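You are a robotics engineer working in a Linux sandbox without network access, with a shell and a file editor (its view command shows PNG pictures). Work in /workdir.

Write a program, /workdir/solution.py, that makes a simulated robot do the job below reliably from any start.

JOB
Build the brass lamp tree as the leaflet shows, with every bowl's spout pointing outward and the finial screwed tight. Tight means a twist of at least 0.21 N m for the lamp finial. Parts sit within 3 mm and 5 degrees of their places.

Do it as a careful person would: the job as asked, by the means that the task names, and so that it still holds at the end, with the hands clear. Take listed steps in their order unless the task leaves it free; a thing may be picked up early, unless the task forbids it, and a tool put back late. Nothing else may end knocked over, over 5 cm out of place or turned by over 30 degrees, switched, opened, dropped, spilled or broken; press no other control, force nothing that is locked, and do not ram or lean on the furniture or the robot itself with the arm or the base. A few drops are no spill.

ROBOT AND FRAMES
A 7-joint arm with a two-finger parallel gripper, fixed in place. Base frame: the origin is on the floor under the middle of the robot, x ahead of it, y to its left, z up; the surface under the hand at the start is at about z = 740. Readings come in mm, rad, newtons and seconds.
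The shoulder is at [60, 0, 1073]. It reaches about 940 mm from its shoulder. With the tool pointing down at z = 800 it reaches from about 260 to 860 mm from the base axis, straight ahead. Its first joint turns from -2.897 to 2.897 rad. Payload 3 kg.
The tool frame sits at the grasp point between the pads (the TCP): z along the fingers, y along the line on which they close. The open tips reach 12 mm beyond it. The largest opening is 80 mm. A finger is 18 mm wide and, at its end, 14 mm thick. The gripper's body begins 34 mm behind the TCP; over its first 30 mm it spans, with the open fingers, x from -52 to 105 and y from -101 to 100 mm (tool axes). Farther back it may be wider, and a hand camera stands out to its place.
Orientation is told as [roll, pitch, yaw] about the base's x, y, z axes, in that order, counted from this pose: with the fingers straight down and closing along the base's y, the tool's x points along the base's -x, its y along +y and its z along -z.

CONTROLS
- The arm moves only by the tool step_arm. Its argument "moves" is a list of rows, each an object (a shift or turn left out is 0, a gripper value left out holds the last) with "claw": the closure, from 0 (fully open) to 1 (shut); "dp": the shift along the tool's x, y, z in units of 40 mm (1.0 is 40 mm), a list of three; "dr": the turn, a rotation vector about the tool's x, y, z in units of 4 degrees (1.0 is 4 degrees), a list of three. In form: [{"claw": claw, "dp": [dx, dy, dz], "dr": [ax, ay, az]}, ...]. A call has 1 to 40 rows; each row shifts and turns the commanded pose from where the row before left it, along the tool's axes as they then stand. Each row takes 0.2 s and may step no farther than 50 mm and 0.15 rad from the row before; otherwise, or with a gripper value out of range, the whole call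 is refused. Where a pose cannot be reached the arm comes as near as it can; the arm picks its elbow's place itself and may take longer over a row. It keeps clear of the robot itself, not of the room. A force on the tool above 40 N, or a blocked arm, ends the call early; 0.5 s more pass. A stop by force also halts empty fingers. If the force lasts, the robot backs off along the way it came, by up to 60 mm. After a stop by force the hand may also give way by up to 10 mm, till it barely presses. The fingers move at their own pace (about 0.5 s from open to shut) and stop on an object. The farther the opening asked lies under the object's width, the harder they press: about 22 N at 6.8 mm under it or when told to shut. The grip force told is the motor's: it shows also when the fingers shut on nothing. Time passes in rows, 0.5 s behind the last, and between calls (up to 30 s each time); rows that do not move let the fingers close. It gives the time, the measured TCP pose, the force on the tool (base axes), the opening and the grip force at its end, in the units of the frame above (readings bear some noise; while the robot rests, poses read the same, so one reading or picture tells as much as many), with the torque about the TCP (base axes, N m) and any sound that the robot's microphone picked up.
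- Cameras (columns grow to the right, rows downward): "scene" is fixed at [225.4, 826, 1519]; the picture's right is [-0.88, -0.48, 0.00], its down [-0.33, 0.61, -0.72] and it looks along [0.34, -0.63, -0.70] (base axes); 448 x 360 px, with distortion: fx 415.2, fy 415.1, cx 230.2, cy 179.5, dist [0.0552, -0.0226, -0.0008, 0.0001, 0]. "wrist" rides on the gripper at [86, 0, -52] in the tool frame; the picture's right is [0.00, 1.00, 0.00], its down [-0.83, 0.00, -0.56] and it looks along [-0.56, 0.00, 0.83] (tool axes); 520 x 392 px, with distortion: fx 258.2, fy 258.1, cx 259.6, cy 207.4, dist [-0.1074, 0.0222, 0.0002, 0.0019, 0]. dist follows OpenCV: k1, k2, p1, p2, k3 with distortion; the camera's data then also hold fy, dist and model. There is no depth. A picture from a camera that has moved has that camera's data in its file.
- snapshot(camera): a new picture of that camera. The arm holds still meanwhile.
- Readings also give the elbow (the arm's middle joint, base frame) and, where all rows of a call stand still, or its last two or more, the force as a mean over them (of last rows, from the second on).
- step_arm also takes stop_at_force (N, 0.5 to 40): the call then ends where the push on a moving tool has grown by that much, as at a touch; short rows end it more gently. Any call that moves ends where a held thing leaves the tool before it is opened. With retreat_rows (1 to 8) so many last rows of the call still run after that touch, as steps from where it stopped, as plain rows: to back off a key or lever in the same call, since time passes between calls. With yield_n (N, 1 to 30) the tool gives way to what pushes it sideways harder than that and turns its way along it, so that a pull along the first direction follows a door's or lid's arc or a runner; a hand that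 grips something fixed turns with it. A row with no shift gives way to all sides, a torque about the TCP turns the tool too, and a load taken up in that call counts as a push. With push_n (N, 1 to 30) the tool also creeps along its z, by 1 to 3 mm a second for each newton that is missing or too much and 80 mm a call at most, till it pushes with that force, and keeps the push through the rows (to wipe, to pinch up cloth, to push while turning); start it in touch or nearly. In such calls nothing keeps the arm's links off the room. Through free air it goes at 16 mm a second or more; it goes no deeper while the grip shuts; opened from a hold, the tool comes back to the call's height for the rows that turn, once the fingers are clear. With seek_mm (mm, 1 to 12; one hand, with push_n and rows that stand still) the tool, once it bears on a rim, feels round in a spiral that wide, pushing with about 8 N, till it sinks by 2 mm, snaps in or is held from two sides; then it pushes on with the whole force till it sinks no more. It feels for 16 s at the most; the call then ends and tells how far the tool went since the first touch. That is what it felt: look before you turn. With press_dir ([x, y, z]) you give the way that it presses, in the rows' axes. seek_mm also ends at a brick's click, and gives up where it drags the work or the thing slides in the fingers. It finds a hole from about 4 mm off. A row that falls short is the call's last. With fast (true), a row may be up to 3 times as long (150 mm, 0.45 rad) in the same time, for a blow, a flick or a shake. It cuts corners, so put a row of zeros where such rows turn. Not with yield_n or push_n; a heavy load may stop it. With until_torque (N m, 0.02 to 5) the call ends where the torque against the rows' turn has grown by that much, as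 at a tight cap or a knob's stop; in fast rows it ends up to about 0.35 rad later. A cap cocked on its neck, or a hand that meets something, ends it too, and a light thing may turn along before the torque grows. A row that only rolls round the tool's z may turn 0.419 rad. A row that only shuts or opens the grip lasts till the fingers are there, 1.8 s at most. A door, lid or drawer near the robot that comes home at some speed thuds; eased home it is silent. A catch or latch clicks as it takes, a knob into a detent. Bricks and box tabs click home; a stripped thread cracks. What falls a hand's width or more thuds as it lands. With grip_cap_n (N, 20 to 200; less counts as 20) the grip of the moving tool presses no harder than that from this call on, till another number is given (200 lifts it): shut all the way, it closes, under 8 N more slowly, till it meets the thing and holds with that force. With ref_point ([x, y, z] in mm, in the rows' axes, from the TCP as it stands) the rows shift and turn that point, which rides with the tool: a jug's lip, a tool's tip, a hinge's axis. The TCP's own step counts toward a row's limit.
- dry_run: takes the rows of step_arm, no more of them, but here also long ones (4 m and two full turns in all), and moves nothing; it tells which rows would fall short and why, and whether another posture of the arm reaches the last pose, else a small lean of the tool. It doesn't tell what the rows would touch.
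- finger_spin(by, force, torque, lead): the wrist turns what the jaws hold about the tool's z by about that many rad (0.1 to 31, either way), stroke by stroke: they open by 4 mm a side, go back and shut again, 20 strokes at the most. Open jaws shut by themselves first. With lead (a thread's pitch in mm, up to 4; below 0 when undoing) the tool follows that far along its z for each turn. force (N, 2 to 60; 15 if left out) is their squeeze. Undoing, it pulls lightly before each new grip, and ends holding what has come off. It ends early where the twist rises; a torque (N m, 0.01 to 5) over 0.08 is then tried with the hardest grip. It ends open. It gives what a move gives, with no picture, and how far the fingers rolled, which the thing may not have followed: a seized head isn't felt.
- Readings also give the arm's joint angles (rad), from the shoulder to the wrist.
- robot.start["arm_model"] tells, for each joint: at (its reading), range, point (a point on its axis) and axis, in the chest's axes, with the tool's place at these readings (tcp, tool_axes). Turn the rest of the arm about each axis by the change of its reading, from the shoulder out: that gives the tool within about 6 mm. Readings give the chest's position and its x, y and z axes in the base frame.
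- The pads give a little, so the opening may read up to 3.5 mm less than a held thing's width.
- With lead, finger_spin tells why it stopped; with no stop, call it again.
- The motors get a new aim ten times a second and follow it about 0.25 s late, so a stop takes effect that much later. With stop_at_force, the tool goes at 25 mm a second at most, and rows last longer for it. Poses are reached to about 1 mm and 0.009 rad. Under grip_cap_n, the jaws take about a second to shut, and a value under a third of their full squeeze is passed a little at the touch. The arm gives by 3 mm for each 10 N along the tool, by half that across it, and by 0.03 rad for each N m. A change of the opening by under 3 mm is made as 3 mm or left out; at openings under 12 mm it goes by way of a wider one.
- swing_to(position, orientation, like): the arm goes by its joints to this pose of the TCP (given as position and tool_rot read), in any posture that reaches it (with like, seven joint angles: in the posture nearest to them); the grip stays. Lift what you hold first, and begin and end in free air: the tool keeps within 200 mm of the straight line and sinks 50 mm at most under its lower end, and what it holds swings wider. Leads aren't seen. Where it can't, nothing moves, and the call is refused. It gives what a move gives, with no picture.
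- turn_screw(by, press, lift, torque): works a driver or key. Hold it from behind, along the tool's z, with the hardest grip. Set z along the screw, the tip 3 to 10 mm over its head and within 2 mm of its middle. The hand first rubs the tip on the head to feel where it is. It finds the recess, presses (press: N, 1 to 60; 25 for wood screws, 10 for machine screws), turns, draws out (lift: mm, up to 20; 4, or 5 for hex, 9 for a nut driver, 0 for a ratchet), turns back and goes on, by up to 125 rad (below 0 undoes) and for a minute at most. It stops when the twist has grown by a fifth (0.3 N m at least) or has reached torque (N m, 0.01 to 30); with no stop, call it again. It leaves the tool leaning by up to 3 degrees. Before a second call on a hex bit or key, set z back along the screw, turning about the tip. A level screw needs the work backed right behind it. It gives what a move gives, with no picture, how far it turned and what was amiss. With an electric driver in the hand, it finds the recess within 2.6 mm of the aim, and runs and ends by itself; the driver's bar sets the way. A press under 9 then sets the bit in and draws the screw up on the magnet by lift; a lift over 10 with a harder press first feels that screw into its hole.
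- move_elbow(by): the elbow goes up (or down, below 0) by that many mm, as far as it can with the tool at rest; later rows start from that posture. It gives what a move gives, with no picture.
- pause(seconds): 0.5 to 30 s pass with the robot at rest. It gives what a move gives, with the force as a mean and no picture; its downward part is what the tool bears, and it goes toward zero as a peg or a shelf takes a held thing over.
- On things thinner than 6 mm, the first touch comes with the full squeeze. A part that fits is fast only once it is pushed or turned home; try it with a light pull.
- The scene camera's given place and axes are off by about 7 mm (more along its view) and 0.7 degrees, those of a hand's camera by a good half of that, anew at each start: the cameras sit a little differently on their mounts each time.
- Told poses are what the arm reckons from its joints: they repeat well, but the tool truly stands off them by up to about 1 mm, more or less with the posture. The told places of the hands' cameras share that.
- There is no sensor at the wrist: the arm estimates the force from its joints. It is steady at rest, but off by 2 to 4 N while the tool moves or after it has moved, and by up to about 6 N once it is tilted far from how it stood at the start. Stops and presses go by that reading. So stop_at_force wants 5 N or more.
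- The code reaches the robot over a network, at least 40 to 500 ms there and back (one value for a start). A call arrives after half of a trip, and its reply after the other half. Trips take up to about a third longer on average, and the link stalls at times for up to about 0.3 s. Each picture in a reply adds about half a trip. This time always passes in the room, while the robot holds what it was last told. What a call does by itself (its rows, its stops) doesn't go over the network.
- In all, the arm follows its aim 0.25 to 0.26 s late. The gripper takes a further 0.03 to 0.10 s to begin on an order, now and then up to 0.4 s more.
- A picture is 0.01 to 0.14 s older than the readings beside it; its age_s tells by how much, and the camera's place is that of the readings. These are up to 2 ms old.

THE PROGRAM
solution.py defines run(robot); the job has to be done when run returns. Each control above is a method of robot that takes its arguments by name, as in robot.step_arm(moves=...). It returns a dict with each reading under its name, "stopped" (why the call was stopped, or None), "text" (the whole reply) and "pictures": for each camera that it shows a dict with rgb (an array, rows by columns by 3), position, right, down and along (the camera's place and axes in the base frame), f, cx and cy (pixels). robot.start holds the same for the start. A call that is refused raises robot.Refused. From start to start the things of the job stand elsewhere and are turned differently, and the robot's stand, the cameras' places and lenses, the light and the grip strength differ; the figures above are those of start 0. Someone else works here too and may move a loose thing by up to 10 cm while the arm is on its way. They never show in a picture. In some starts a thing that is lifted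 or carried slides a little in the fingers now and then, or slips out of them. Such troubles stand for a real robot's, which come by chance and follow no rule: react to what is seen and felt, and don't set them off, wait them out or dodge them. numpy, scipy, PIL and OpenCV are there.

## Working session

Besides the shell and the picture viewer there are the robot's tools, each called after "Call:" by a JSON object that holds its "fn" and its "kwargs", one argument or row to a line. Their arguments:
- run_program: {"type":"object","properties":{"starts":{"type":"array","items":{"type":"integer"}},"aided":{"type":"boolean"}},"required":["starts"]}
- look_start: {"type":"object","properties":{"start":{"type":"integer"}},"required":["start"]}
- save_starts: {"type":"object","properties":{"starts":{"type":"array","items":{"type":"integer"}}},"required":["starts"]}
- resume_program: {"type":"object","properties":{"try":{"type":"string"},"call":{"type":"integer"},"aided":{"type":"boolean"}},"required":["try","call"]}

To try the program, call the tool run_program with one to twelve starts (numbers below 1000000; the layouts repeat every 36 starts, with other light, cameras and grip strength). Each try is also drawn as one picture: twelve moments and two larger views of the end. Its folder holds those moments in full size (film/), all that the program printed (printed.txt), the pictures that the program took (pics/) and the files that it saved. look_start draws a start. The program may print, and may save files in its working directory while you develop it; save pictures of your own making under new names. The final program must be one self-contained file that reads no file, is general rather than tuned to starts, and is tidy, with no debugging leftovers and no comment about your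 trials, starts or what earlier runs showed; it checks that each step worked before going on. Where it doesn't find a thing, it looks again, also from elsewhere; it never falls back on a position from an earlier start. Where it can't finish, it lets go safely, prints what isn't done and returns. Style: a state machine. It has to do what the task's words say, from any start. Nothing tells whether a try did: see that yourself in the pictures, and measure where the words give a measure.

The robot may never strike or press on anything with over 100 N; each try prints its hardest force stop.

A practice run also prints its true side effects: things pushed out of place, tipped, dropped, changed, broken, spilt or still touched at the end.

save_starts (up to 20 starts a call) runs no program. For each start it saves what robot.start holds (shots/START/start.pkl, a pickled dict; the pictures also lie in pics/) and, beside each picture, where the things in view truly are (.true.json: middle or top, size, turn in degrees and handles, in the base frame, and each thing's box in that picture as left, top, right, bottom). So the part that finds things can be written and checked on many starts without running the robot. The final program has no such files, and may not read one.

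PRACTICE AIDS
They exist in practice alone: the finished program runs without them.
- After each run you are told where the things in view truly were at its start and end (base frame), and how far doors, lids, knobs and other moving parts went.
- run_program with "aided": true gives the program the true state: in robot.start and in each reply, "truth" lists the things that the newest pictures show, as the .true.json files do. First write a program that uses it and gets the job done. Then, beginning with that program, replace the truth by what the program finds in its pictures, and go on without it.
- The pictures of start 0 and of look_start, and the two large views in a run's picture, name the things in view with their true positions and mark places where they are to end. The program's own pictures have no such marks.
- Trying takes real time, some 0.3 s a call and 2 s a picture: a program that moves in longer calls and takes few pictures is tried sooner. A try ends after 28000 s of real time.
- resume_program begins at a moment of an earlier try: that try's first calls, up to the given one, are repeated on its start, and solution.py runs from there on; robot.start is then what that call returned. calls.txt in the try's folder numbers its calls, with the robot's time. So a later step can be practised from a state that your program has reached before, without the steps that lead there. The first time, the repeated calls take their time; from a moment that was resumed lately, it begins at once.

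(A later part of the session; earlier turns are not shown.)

```bash
cd /workdir && ls src dev && wc -l src/*.py dev/dbg.py && cat dev/mkd.sh && cat dev/dbg.py
```

```text
dev:
ba.py
c1.py
c2.py
c3.py
c4.py
c5.py
c6.py
c7.py
c8.py
core0.py
dbg.py
ds.py
e1.py
e2.py
e3.py
e4.py
e5.py
f1.pkl
f1.py
f2.pkl
f2.py
f3.py
f4.py
f5.py
kin.py
lib.py
lp.py
m1.py
mk.sh
mkd.sh
mont.py
p0.py
pl.py
s1.py
s2.py
s3.py
s4.py
s5.py
state_38.pkl
t1.py
t10.py
t11.py
t12.py
t13.py
t2.py
t3.py
t4.py
t5.py
t6.py
t7.py
top.py
upright.pkl
util.py
why.py
x1.py
x2.py
x3.py
x3b.py
x4.py
xc.py
xh.py
xlib.py

src:
00_head.py
10_geometry.py
20_shapes.py
25_kinds.py
30_vision.py
50_arm.py
60_room.py
65_scene.py
66_finding.py
70_travel.py
75_planner.py
80_builder.py
    13 src/00_head.py
    75 src/10_geometry.py
   151 src/20_shapes.py
   115 src/25_kinds.py
   230 src/30_vision.py
   144 src/50_arm.py
   111 src/60_room.py
   138 src/65_scene.py
   204 src/66_finding.py
   174 src/70_travel.py
   192 src/75_planner.py
   461 src/80_builder.py
    74 dev/dbg.py
  2082 total
#!/bin/bash
cd /workdir; cat src/*.py dev/dbg.py $1 > solution.py; python -m pyflakes solution.py 2>/dev/null | grep -v redefinition; python -c "import solution"
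# ---- logging harness
import pickle,time,traceback
np.set_printoptions(suppress=True,linewidth=200,precision=1)
def say(*a): print(*a,file=open('log.txt','a'))
def ps(T): return '[%.1f %.1f %.1f y%.1f t%.1f@%.0f]'%(*T[:3,3],heading(T[:3,0])/DEG,tilt(T)/DEG,heading(T[:3,2])/DEG)
def dps(A,B): return 'd%s r%s'%((A[:3,3]-B[:3,3]).round(1),(turn_vector(A[:3,:3]@B[:3,:3].T)/DEG).round(1))
def ts(T): return 'L%d/%d'%(np.arccos(min(1,-T[2,2]))/DEG*np.sign(T[2,0]+1e-6),abs(np.arcsin(T[2,1]))/DEG)
class G: pics=0; calls=0; clock=0; B=None; state=''; hist=[]
class Spy:
    def __init__(s,r): s.r=r; s.start=r.start; s.Refused=r.Refused
    def __getattr__(s,n):
        f=getattr(s.r,n)
        def call(**k):
            G.calls+=1
            try: r=f(**k)
            except s.Refused as e: say('     refused',n,str(e)[:90]); raise
            if n=='snapshot':
                B=G.B; G.pics+=1
                d=dict(pic=r['pictures']['wrist'],tool=B.arm.tool,width=B.arm.width,mount=B.arm.lens.mount,white=B.arm.lens.white,state=G.state,truth=r.get('truth'),held=B.pilot.held and (B.pilot.held.kind.name,B.pilot.grip),scene=dump(B))
                pickle.dump(d,open('v%03d.pkl'%G.pics,'wb')); G.truth=r.get('truth')
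            else:
                G.clock=r['clock']; G.last=r
                if r['stopped']: say('     STOP',n,'call',G.calls,r['stopped'][:110],r['wrist_force'])
                for key in r:
                    if key not in s.start and key not in('truth','pictures'): say('     ',key,':',str(r[key])[:200])
                if n=='finger_spin' or 'seek_mm' in k: say('     TEXT',r['text'][:420].replace('\n',' | '))
            return r
        return call
def dump(B):
    sc=B.scene; return dict(outline=sc.outline,foot=sc.foot and sc.foot.frame,boards=sc.boards,leaflet=sc.leaflet,table=sc.table,loose=[(p.kind.name,p.frame) for p in sc.loose],built=[(p.kind.name,p.frame) for p in sc.built],start={k:v for k,v in B.arm.robot.start.items() if k not in('pictures','truth')})
def _state(name):
    f=getattr(Builder,name)
    def g(s):
        G.state=name; t0=time.process_time(); n0=G.pics; c0=G.calls; L0=list(s.scene.loose)
        try: nxt=f(s)
        except BaseException as e:
            say('%4d c%d %s !! %r'%(G.clock,c0,name,e))
            if not isinstance(e,(Trouble,GiveUp)): say(traceback.format_exc())
            raise
        x=''; m=s.move
        if name=='examine': x=' '.join('%s %s s%.2f'%(p.kind.name,ps(p.frame),p.support) for p in s.scene.loose if p not in L0) or '-'
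        if name=='sight_foot': x=ps(s.scene.foot.frame)
        if name=='choose' and not os.path.exists('scene.pkl'): pickle.dump(dump(s),open('scene.pkl','wb'))
        if nxt and nxt.__name__=='pick': x+=' %s %s cost %.1f %s w%d own %.1f to %s'%(m.part.kind.name,ps(m.part.frame),m.cost,ts(m.part.frame@m.hold.tool),m.hold.width,m.hold.cost,'lamp' if m.places[0].base else 'table')
        if name=='pick': x+=' w %.1f'%s.arm.width
        if name=='carry': x=' %s %s slide %d cost %.1f'%(ps(s.place.frame),ts(s.tool_at(0)),s.slide,s.place.cost)
        if name=='aim': x=' %s'%ps(s.place.frame)
        if name=='lower' and s.pilot.held: x=' short %.1f F %s'%(s.short_by(),s.arm.force)
        if name=='check' and isinstance(m.part.kind,Bowl) and m.part in s.scene.built: x+=' spout %.1f'%(s.spout_error(m.part)/DEG)
        say('%4d c%d %s v%s cpu%.0f'%(G.clock,c0,name,'%d-%d'%(n0+1,G.pics) if G.pics>n0 else '',time.process_time()-t0),x); G.hist.append(name)
        if DEV_STOP and DEV_STOP(s,name): return None
        return nxt
    g.__name__=name; setattr(Builder,name,g)
for _n in 'calibrate survey sight_foot examine choose pick carry aim lower turn_bowl release check inspect screw finish recover'.split(): _state(_n)
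_feel=Builder.feel
def feel(s,view):
    g=s.pilot.grip; _feel(s,view); k=s.pilot.held.kind
    say('       feel v%d'%G.pics,dps(s.pilot.grip,g),'s%.2f'%fit(k.shape,view.tool@s.pilot.grip,[view],(.1,)*6,(1.5,))[1])
Builder.feel=feel
_settle=settle
def settle(scene,kind,guess,views,*a,**k):
    p=_settle(scene,kind,guess,views,*a,**k)
    if G.state!='examine': say('       settle v%d'%G.pics,kind.name,dps(p.frame,guess),'s%.2f'%p.support)
    return p
_fit=fit
def fit(shape,guess,views,spread,*a,**k):
    r=_fit(shape,guess,views,spread,*a,**k)
    if G.state in('aim','screw') and (G.B.pilot.held is None or shape is not G.B.pilot.held.kind.shape): say('       base',dps(r[0],guess),'s%.2f'%r[1])
    return r
import os
DEV_STOP=None
def run(robot):
    t0=time.time(); G.B=Builder(Spy(robot)); G.B.run(); say('END clock',G.clock,'real',round(time.time()-t0),'pics',G.pics,'calls',G.calls)
    c=collections.Counter(G.hist); print('clock %d'%G.clock,{k:c[k] for k in('survey','examine','pick','turn_bowl','recover')})
```

```bash
cd /workdir && cat src/80_builder.py
```

```text
# --------------------------------------------------------------------------
# The job, as a state machine. Each state is a method that returns the next state.
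# --------------------------------------------------------------------------
SURVEY = [(450, 0, 80), (450, -45, 80), (760, -39, 70), (760, -13, 70), (760, 13, 70), (760, 39, 70), (450, 45, 80)]
SEEN = 0.33                 # the least support of a fit that counts
SPOUT_ERROR = 2.5 * DEG     # a bowl that is turned by more than this is put right
TIGHT = 0.3                 # N m, with a margin over the 0.21 asked for


class GiveUp(Exception):
    """A step has failed too often."""


class Builder:
    def __init__(self, robot):
        self.arm, self.scene = Arm(robot), Scene()
        self.pilot = Pilot(self.arm, self.scene)
        self.planner = Planner(self.pilot)
        camera = robot.start['pictures']['scene']
        watched = camera['position'] + camera['along'] * (self.scene.table - camera['position'][2]) / camera['along'][2]
        self.ahead = heading(watched - self.arm.joints.shoulder)
        self.tries = collections.Counter()
        self.finger_views, self.views = [], []      # the latter: the newest pictures of the table
        self.searched = []                          # spots in them that have had a close look
        self.roomy = set()                          # parts that the lamp will not hem in
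        self.inspected = self.tight = False
        self.move = self.place = None
        self.slide = self.held_width = 0.0

    def run(self):
        state = self.calibrate
        try:
            while state:
                try:
                    state = state()
                except (Trouble, self.arm.robot.Refused) as trouble:
                    self.count('getting on after "%s"' % trouble, 8)
                    state = self.recover
        except GiveUp as reason:
            self.give_up(reason)

    def count(self, step, most):
        """Counts the tries at a step since the lamp last grew."""
        key = step, len(self.scene.built)
        self.tries[key] += 1
        if self.tries[key] > most:
            raise GiveUp(step)
        return self.tries[key]

    def over_table(self, reach, bearing):
        return self.arm.joints.shoulder * [1, 1, 0] + level(self.ahead + bearing) * reach + EZ * self.scene.table

    # ---- finding things

    def calibrate(self):
        arm = self.arm
        self.scene.furnish()
        self.pilot.go(shifted(arm.aim, EZ * max(self.scene.table + 305 - arm.aim[2, 3], 0)), step=30, rest=0)
        self.pilot.reach_pose(hand(self.over_table(330, 0) + 270 * EZ, self.ahead + np.pi, 20 * DEG))
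        self.finger_views = []
        for width in (15, 45, WIDEST):
            arm.grip(width)
            self.finger_views.insert(0, arm.look())
        calibrate(arm.lens, self.finger_views, reaches=(20, 16, 12, 8, 6, 4, 3, 2, 1.5))
        return self.survey

    def survey(self):
        """Looks over the whole table, each time from other places."""
        scene, again = self.scene, self.count('finding all parts', 7) - 1
        self.views, self.searched = [], []
        self.arm.grip(WIDEST)
        for reach, bearing, slope in SURVEY:
            bearing = (bearing + (0, 12, -12)[again % 3]) * DEG
            target = self.over_table(reach - 50 * (again % 2), bearing)
            with contextlib.suppress(Unreachable):
                self.pilot.reach_pose(looking(target, 410, self.ahead + bearing + np.pi, slope * DEG))
                self.views.append(self.arm.look())
        if scene.foot is None or not is_there(scene, self.views, scene.foot):
            find_furniture(scene, self.views)
            return self.sight_foot
        if again and scene.built:
            near = []
            for _ in range(4):
                near.append(self.pilot.view_of(scene.foot.frame[:3, 3], (300, 340), (40, 48, 56), near, scene.built + [scene.foot]))
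            self.views += near
        scene.loose = [part for part in scene.loose if is_there(scene, self.views, part)]
        self.inspected = False
        return self.examine

    def sight_foot(self):
        """Finds the foot exactly, and the turn of its square rod."""
        scene, views = self.scene, []
        for _ in range(3):
            views.append(self.pilot.view_of(apply(scene.foot.frame, 140 * EZ), (170, 200), (42, 35, 50), views, [scene.foot]))
        foot = fit(FOOT_SHAPE, scene.foot.frame, views, (3, 3, 2, 0.05, 0.05, 0.05))[0]
        foot, support = best_fit(ROD_SHAPE, [foot @ spin(angle * DEG) for angle in range(0, 90, 6)], views,
                                 (0.5, 0.5, 0.1, 0.02, 0.02, 5), (3, 2, 1.5))
        if support < SEEN:
            scene.foot = None
            raise Trouble('the rod is not where the foot is')
        foot = calibrate(self.arm.lens, self.finger_views, views, pose(foot[:3, 3]) @ spin(heading(foot[:3, 0])))
        scene.boards = [shifted(board, EZ * (foot[2, 3] + BOARD_THICKNESS - board[2, 3])) for board in scene.boards]
        scene.foot, scene.table = Part(FOOT, foot), foot[2, 3]
        scene.furnish()
        return self.examine

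    def examine(self):
        """Takes a close look at the nearest thing that is not yet known."""
        scene = self.scene
        wanted = [kind for kind in KINDS if len(scene.all_of(kind)) < kind.count]
        found = sightings(scene, self.views, wanted, self.searched)
        scene.unknown = [Obstacle.solid(pose([*spot[:2], scene.ground(spot, 20)]), (-25, -25, 0), (25, 25, 50), 2, 10)
                         for spot, _ in found]
        if not found:
            return self.survey if wanted and self.tries['finding all parts', len(scene.built)] < 3 else self.choose
        spot, kinds = min(found, key=lambda sighting: np.linalg.norm(sighting[0] - self.arm.tool[:3, 3]))
        distances = (210, 260) if isinstance(kinds[0], Cross) else (150, 190, 240)
        self.searched.append(spot)
        self.arm.grip(WIDEST)
        views = [self.pilot.view_of(spot, distances, (75, 85, 62, 50))]
        for slopes in (45, 55, 38, 70), (38, 45, 55, 70):
            views.append(self.pilot.view_of(spot, distances, slopes, views))
            part, sure = identify(scene, views, spot, kinds)
            if sure:
                break
        if part:
            scene.loose.append(part)
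        return self.examine

    def lose(self, part, view):
        """A part is not where it was thought to be: the search begins with this view."""
        self.count('keeping track of the ' + part.kind.name, 8)
        self.scene.forget(part)
        self.views, self.searched = [view], []
        return self.examine

    # ---- bringing a part to its place

    def choose(self):
        scene, kind = self.scene, self.scene.next_kind()
        if kind in (STEM, FINIAL, None) and not self.inspected and (kind or self.tight):
            return self.inspect
        if kind is None:
            return self.finish if self.tight else self.screw
        if not scene.built:
            for part in sorted(scene.loose, key=lambda part: np.linalg.norm(part.middle - scene.foot.middle)):
                if part.kind is not WIDE and part not in self.roomy:
                    self.move = self.planner.clearing(part) if self.tries['moving parts aside', 0] < 10 else None
                    if self.move:
                        self.count('moving parts aside', 10)
                        return self.pick
                    self.roomy.add(part)
        parts = sorted((part for part in scene.loose if part.kind is kind), key=lambda part: -tilt(part.frame))
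        if not parts:
            return self.survey
        self.count('mounting the ' + kind.name, 12)
        self.move = next(filter(None, map(self.planner.next_move, parts)), None)
        if not self.move:
            scene.loose = [part for part in scene.loose if part not in parts]
            raise Trouble('there is no way to take the ' + kind.name)
        return self.pick

    def pick(self):
        """Looks at the part once more from just above, and closes the fingers on it."""
        arm, pilot, scene, part, hold = self.arm, self.pilot, self.scene, self.move.part, self.move.hold
        tool = part.frame @ hold.tool
        out = way_out(tool)
        arm.grip(pilot.opening(sweep([tool], out * APPROACH)[0], hold.width, part))
        pilot.reach_pose(shifted(tool, out * APPROACH))
        view = arm.look()
        seen = settle(scene, part.kind, part.frame, [view], (2, 2, 0.3, 2, 2, 4), without=[part])
        shift = seen.middle - part.middle
        if seen.support < SEEN or np.linalg.norm(shift) > 4 or part.kind.turned_by(seen.frame, part.frame) > 12 * DEG:
            return self.lose(part, view)
        part.frame = seen.frame
        if any(np.linalg.norm(spot - part.middle) < 130 for spot, _ in sightings(scene, [view], [BRASS, COPPER], self.searched)):
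            self.count('getting a clear view of the table', 6)
            return self.survey
        tool = shifted(tool, shift * [1, 1, 0])
        pilot.go(shifted(tool, out * 28), step=15, rest=0)
        arm.home_in(shifted(tool, out * 28))
        if not arm.line(shifted(arm.aim, -out * 28), step=7, stop_at_force=14) and gap(arm.tool, tool)[0] > 3:
            pilot.go(shifted(tool, out * APPROACH))
            return self.lose(part, arm.look())
        arm.grip(0)
        if not max(hold.width - 14, 3) < arm.width < hold.width + 5:
            arm.grip(view.width)
            pilot.go(shifted(tool, out * APPROACH))
            return self.lose(part, arm.look())
        pilot.held, pilot.grip, self.held_width = part, inverse(arm.tool) @ part.frame, arm.width
        if part in scene.built:
            return self.turn_bowl
        scene.forget(part)
        pilot.go(shifted(arm.aim, out * (APPROACH + 10)), step=12)
        self.feel(arm.look())
        return self.carry

    def feel(self, view):
        """Finds how the part sits between the fingers."""
        kind, axes = self.pilot.held.kind, view.tool[:3, :3]
        guess, spread = view.tool @ self.pilot.grip, (3, 1, 3, 5, 10, 5)
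        frame, before = fit(kind.shape, guess, [view], (0.1, 0.1, 0.1, 0.1, 0.1, 0.1), (1.5,))
        moved, support = fit(kind.shape, guess, [view], spread, (8, 6, 4, 3, 2, 1.5), axes=axes)
        if support < 0.5:
            guesses = [view.tool @ pose((x, 0, z)) @ spin(pitch * DEG, EY) @ self.pilot.grip
                       for x, z, pitch in itertools.product((-6, 0, 6), (-3, 3, 9), (-20, 0, 20))]
            guesses += [view.tool @ spin(twist * DEG) @ self.pilot.grip for twist in (-45, -30, -15, 15, 30, 45)]
            moved, support = max((moved, support), best_fit(kind.shape, guesses, [view], spread, (10, 8, 6, 4, 3, 2, 1.5), (), axes),
                                 key=lambda result: result[1])
        if isinstance(kind, Bowl):
            moved, support = aim_spout(kind, moved, [view], (2, 2, 2, 5, 5, 5), (), 20)
        if support < SEEN:
            raise Trouble('the %s is not to be seen in the fingers' % kind.name)
        self.pilot.grip = inverse(view.tool) @ (moved if support > before + 0.03 else frame)

    def carry(self):
        """Takes the part to the best of its places for the way it sits in the fingers."""
        pilot, part = self.pilot, self.pilot.held
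        hold = Grasp(inverse(pilot.grip), self.arm.width + 1, 0)
        spots = self.scene.free_spots(part, pilot.joints.shoulder)
        for places in [self.move.places] + [self.planner.table_places(part, spot, part.frame) for spot in spots]:
            if places:
                cost, slides = self.planner.placing(part, places, [hold], self.scene.built)
                if np.isfinite(cost.min()):
                    self.place, self.slide = places[cost.argmin()], slides.flat[cost.argmin()]
                    pilot.reach_pose(self.tool_at(self.place.entry + (25 if self.place.base else APPROACH)))
                    return self.aim
        raise Trouble('there is no place for the ' + part.kind.name)

    def tool_at(self, height):
        """The tool's pose with the held part so high over its place."""
        return shifted(self.place.frame, height * EZ) @ inverse(self.pilot.grip)

    def aim(self):
        """Looks at the part and at what is to take it, from where the part does not hide that."""
        arm, pilot, place, kind = self.arm, self.pilot, self.place, self.pilot.held.kind
        self.count('aiming the ' + kind.name, 14)
        if place.base:
            mouth = apply(place.frame, place.entry * EZ) + circle(3.5, 0, 6)
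            tools = [self.tool_at(place.entry + 25) @ pose((x, y, 0)) for x, y in ((0, 0), (-15, 0), (15, 0), (0, 18), (0, -18), (-28, 0))]
            shown = [tool for tool in tools if self.would_show(tool, mouth) and pilot.path_is_clear(tool[None])]
            pilot.go((shown or tools)[0], step=12)
        view, grip = arm.look(), pilot.grip
        self.feel(view)
        if gap(grip, pilot.grip)[0] > 2.5 or gap(grip, pilot.grip)[1] > 4 * DEG:
            return self.carry
        if place.base:
            others = self.scene.drawn([place.base]) + [(kind.shape, view.tool @ pilot.grip)]
            if place.base.kind is FOOT:
                base, support = fit(ROD_SHAPE, place.base.frame, [view], (1, 1, 0.3, 0.02, 0.02, 0.02), (5, 4, 3, 2, 1.5), others)
                base = base if support > SEEN else place.base.frame
                support = max(support, fit(FOOT_SHAPE, base, [view], (2, 2, 1, 0.3, 0.3, 0.02), others=others)[1])
            else:
                base, support = fit(place.base.kind.shape, place.base.frame, [view], (1.5, 1.5, 0.5, 1, 1, 3), (8, 6, 4, 3, 2, 1.5), others)
            self.support = support
            self.place = place._replace(frame=base @ inverse(place.base.frame) @ place.frame)
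        return self.lower

    def would_show(self, tool, points):
        """Whether the camera would see these points past the fingers and the held part."""
        view = copy.copy(self.finger_views[0])
        view.tool, view.fingers = tool, finger_shape(self.arm.width)[0]
        view.mask_fingers()
        return view.read(view.free([(self.pilot.held.kind.shape, tool @ self.pilot.grip)]), view.project(points)[0]).all()

    def lower(self):
        """Lowers the part by feel. One that catches is lifted and aimed again, and later made to seek its way in."""
        arm, place, kind = self.arm, self.place, self.pilot.held.kind
        over = place.entry + 5
        if not arm.home_in(self.tool_at(over)):
            raise Trouble('the arm was stopped on its way')
        arm.line(shifted(arm.aim, EZ * (self.slide - over)), step=6, stop_at_force=8 if place.entry < 15 else 14)
        if self.dropped():
            raise Trouble('the %s has slipped out' % kind.name)
        if place.base and self.short_by() > max(3, place.entry - 27):
            if self.count('putting in the ' + kind.name, 6) > 1:
                arm.seek(3)
                arm.line(shifted(arm.aim, EZ * (self.slide - self.short_by())), step=4, stop_at_force=14, yield_n=4)
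            if self.short_by() > max(3, place.entry - 27):
                self.pilot.go(shifted(arm.aim, EZ * (place.entry + 15 - self.short_by())), step=10)
                self.place = min(self.move.places, key=lambda other: sum(gap(other.frame, place.frame)))
                return self.aim
        return self.release

    def short_by(self):
        return (self.arm.tool @ self.pilot.grip - self.place.frame)[2, 3]

    def dropped(self):
        return self.arm.width < max(self.held_width - 14, 2)

    def turn_bowl(self):
        """Turns the held bowl in its ring until the spout points outward."""
        arm, pilot, bowl = self.arm, self.pilot, self.pilot.held
        view = arm.look()
        self.feel(view)
        bowl.frame = view.tool @ pilot.grip
        self.place = self.scene.seat_of(bowl)
        error = wrap(heading(self.place.frame[:3, 0]) - heading(bowl.frame[:3, 0]))
        pilot.go(turned(arm.aim, error * EZ, bowl.frame[:3, 3]), step=8, about=pilot.grip[:3, 3])
        self.scene.forget(bowl)
        return self.release

    def release(self):
        arm, pilot, part = self.arm, self.pilot, self.pilot.held
        out = way_out(arm.aim) * APPROACH
        arm.grip(pilot.opening(sweep([arm.aim], out)[0], arm.width + 2, part))
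        pilot.held, part.frame = None, self.place.frame
        (self.scene.built if self.place.base else self.scene.loose).append(part)
        self.inspected = False
        pilot.go(shifted(arm.aim, out), step=10)
        return self.check

    def check(self):
        """Looks whether the part has come to rest as it should."""
        scene, part, view = self.scene, self.move.part, self.arm.look()
        if not self.place.base:
            self.roomy.discard(part)
            seen = settle(scene, part.kind, part.frame, [view], (2, 2, 0.3, 2, 2, 4), without=[part])
            if seen.support < 0.5 or np.linalg.norm(seen.middle - part.middle) > 4 or np.abs(part.kind.tilts - tilt(seen.frame)).min() > 0.1:
                return self.lose(part, view)
            part.frame = seen.frame
            return self.choose
        views = [view]
        while not self.is_seated(part, views):
            if len(views) == 3:
                return self.lose(part, views[-1])
            views.append(self.pilot.view_of(part.middle, (170, 210), (55, 45, 65, 35), views, [part]))
        return self.put_right(part) or self.choose

    def is_seated(self, part, views):
        """Fits a part of the lamp to the views, and tells whether it is down in its seat."""
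        scene, kind = self.scene, part.kind
        if isinstance(kind, Bowl):
            cross = scene.all_of(kind.cross)[0]
            frame, support = fit(cross.kind.shape, cross.frame, views, (1, 1, 0.5, 1, 1, 3), (8, 6, 4, 3, 2, 1.5), scene.drawn([cross]))
            cross.frame = frame if support > SEEN else cross.frame
        seen = settle(scene, kind, part.frame, views, (2, 2, 2, 3, 3, 5), without=[part])
        if seen.support < SEEN and isinstance(kind, Bowl):
            seen = settle(scene, kind, part.frame, views, (2, 2, 2, 3, 3, 5), 180, [part])
        off = seen.frame[:3, 3] - scene.seat_of(part).frame[:3, 3] + EZ * (kind is FINIAL and self.tight) * (kind.seat - FINIAL_HOME)
        seated = seen.support > SEEN and np.linalg.norm(off) < 3.5 and abs(seen.frame[2, 2]) > np.cos(6 * DEG)
        if seated and kind.symmetry:
            part.frame = seen.frame
        return seated

    def put_right(self, part):
        """The state that turns a bowl whose spout is askew; None if there is no need."""
        if isinstance(part.kind, Bowl):
            error = abs(wrap(heading(part.frame[:3, 0]) - heading(self.scene.seat_of(part).frame[:3, 0])))
            tries = self.tries['turning a spout outward', len(self.scene.built)]
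            if error > SPOUT_ERROR + 0.4 * DEG * tries:
                self.count('turning a spout outward', 8)
                self.move = self.planner.turning(part)
                if not self.move:
                    raise Trouble('there is no way to turn a bowl')
                return self.pick
        return None

    # ---- finishing

    def inspect(self):
        """Looks over the whole lamp before the next part covers some of it, and at the end."""
        scene, views = self.scene, []
        self.count('inspecting the lamp', 10)
        self.arm.grip(WIDEST)
        top = apply(scene.foot.frame, EZ * (scene.built[-1].frame[2, 3] - scene.table - 20))
        for _ in range(2):
            views.append(self.pilot.view_of(top, (230, 260), (78, 70, 85), views, scene.built + [scene.foot]))
        for part in [part for part in scene.built if isinstance(part.kind, Bowl)]:
            if not self.is_seated(part, views) or self.spout_error(part) > SPOUT_ERROR + 1 * DEG:
                near = []
                for _ in range(2):
                    near.append(self.pilot.view_of(part.middle, (150, 190), (65, 55, 75, 45), near, [part]))
                if not self.is_seated(part, near):
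                    return self.lose(part, near[0])
                state = self.put_right(part)
                if state:
                    return state
        self.inspected = True
        return self.choose

    def spout_error(self, bowl):
        return abs(wrap(heading(bowl.frame[:3, 0]) - heading(self.scene.seat_of(bowl).frame[:3, 0])))

    def screw(self):
        """Takes the finial from above and spins it down until it is tight."""
        arm, pilot, scene, finial = self.arm, self.pilot, self.scene, self.scene.all_of(FINIAL)[0]
        self.count('screwing down the finial', 4)
        tools = np.array([hand(apply(scene.foot.frame, EZ * (FINIAL.seat + 23)), side * DEG) for side in range(0, 360, 10)])
        angles, cost = pilot.postures(tools, scene.obstacles([finial]), APPROACH * EZ)
        best = np.argmin(cost + np.abs(angles[:, 6] - arm.joints.middle_roll))
        arm.grip(46)
        pilot.reach(shifted(tools[best], APPROACH * EZ), angles[best])
        view = arm.look()
        guesses = [scene.foot.frame @ pose(EZ * height) for height in (FINIAL_HOME, FINIAL.seat - 3, FINIAL.seat)]
        frame, support = best_fit(FINIAL.shape, guesses, [view], (1, 1, 2, 0.1, 0.1, 0.1), (5, 4, 3, 2, 1.5), scene.drawn([finial]))
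        if support < SEEN:
            return self.lose(finial, view)
        tool = pose(apply(frame, 23 * EZ), tools[best][:3, :3])
        arm.home_in(shifted(tool, 25 * EZ))
        pilot.go(shifted(arm.aim, -25 * EZ), step=7, stop_at_force=14)
        for _ in range(4):
            reply = arm.spin(30, TIGHT)
            self.reply = reply
            if 'torque' in reply['text'] or 'twist' in reply['text']:
                self.tight = True
                break
        arm.grip(46)
        pilot.go(shifted(arm.aim, APPROACH * EZ), step=10)
        self.inspected = False
        return self.choose

    def finish(self):
        self.pilot.reach_pose(hand(self.over_table(350, 0) + 320 * EZ, self.ahead + np.pi))
        print('The lamp tree is built and its finial is tight.')

    # ---- troubles

    def recover(self):
        """Sets down what is held, gets the hand into free air, and takes stock."""
        arm, pilot = self.arm, self.pilot
        if pilot.held in self.scene.built:
            arm.grip(arm.width + 10)
        elif pilot.held and not self.dropped():
            if self.count('setting down the ' + pilot.held.kind.name, 6) % 3:
                self.rise()
                self.move = self.move._replace(places=[])
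                return self.carry
            self.let_go()
        pilot.held = None
        self.rise()
        return self.survey if self.finger_views else self.calibrate

    def rise(self):
        """Goes up as far as nothing known is in the way."""
        path = sweep([self.arm.aim], EZ * 60, 10)[0]
        near = self.scene.lamp() + self.scene.furniture
        if self.arm.aim[2, 3] < self.scene.table + 280 and np.isfinite(crowding(near, path[None, 2:], hand_boxes(self.arm.width), -2)[0]):
            self.arm.line(path[-1], step=12, stop_at_force=20)

    def let_go(self):
        """Lowers the held part until it touches, and opens the fingers."""
        arm = self.arm
        arm.line(shifted(arm.aim, EZ * (self.scene.table + 12 - arm.aim[2, 3])), step=6, stop_at_force=8)
        arm.grip(arm.width + 12)
        self.pilot.held = None

    def give_up(self, reason):
        with contextlib.suppress(Trouble, self.arm.robot.Refused):
            if self.pilot.held and not self.dropped():
                self.let_go()
            self.rise()
        missing = [(kind.count - sum(part.kind is kind for part in self.scene.built), kind.name) for kind in KINDS]
        print('Not finished: gave up %s.' % reason)
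        print('Not mounted:', ', '.join('%d x %s' % item for item in missing if item[0]) or 'nothing')
        if not self.tight:
            print('The finial is not screwed tight.')


def run(robot):
    Builder(robot).run()
```

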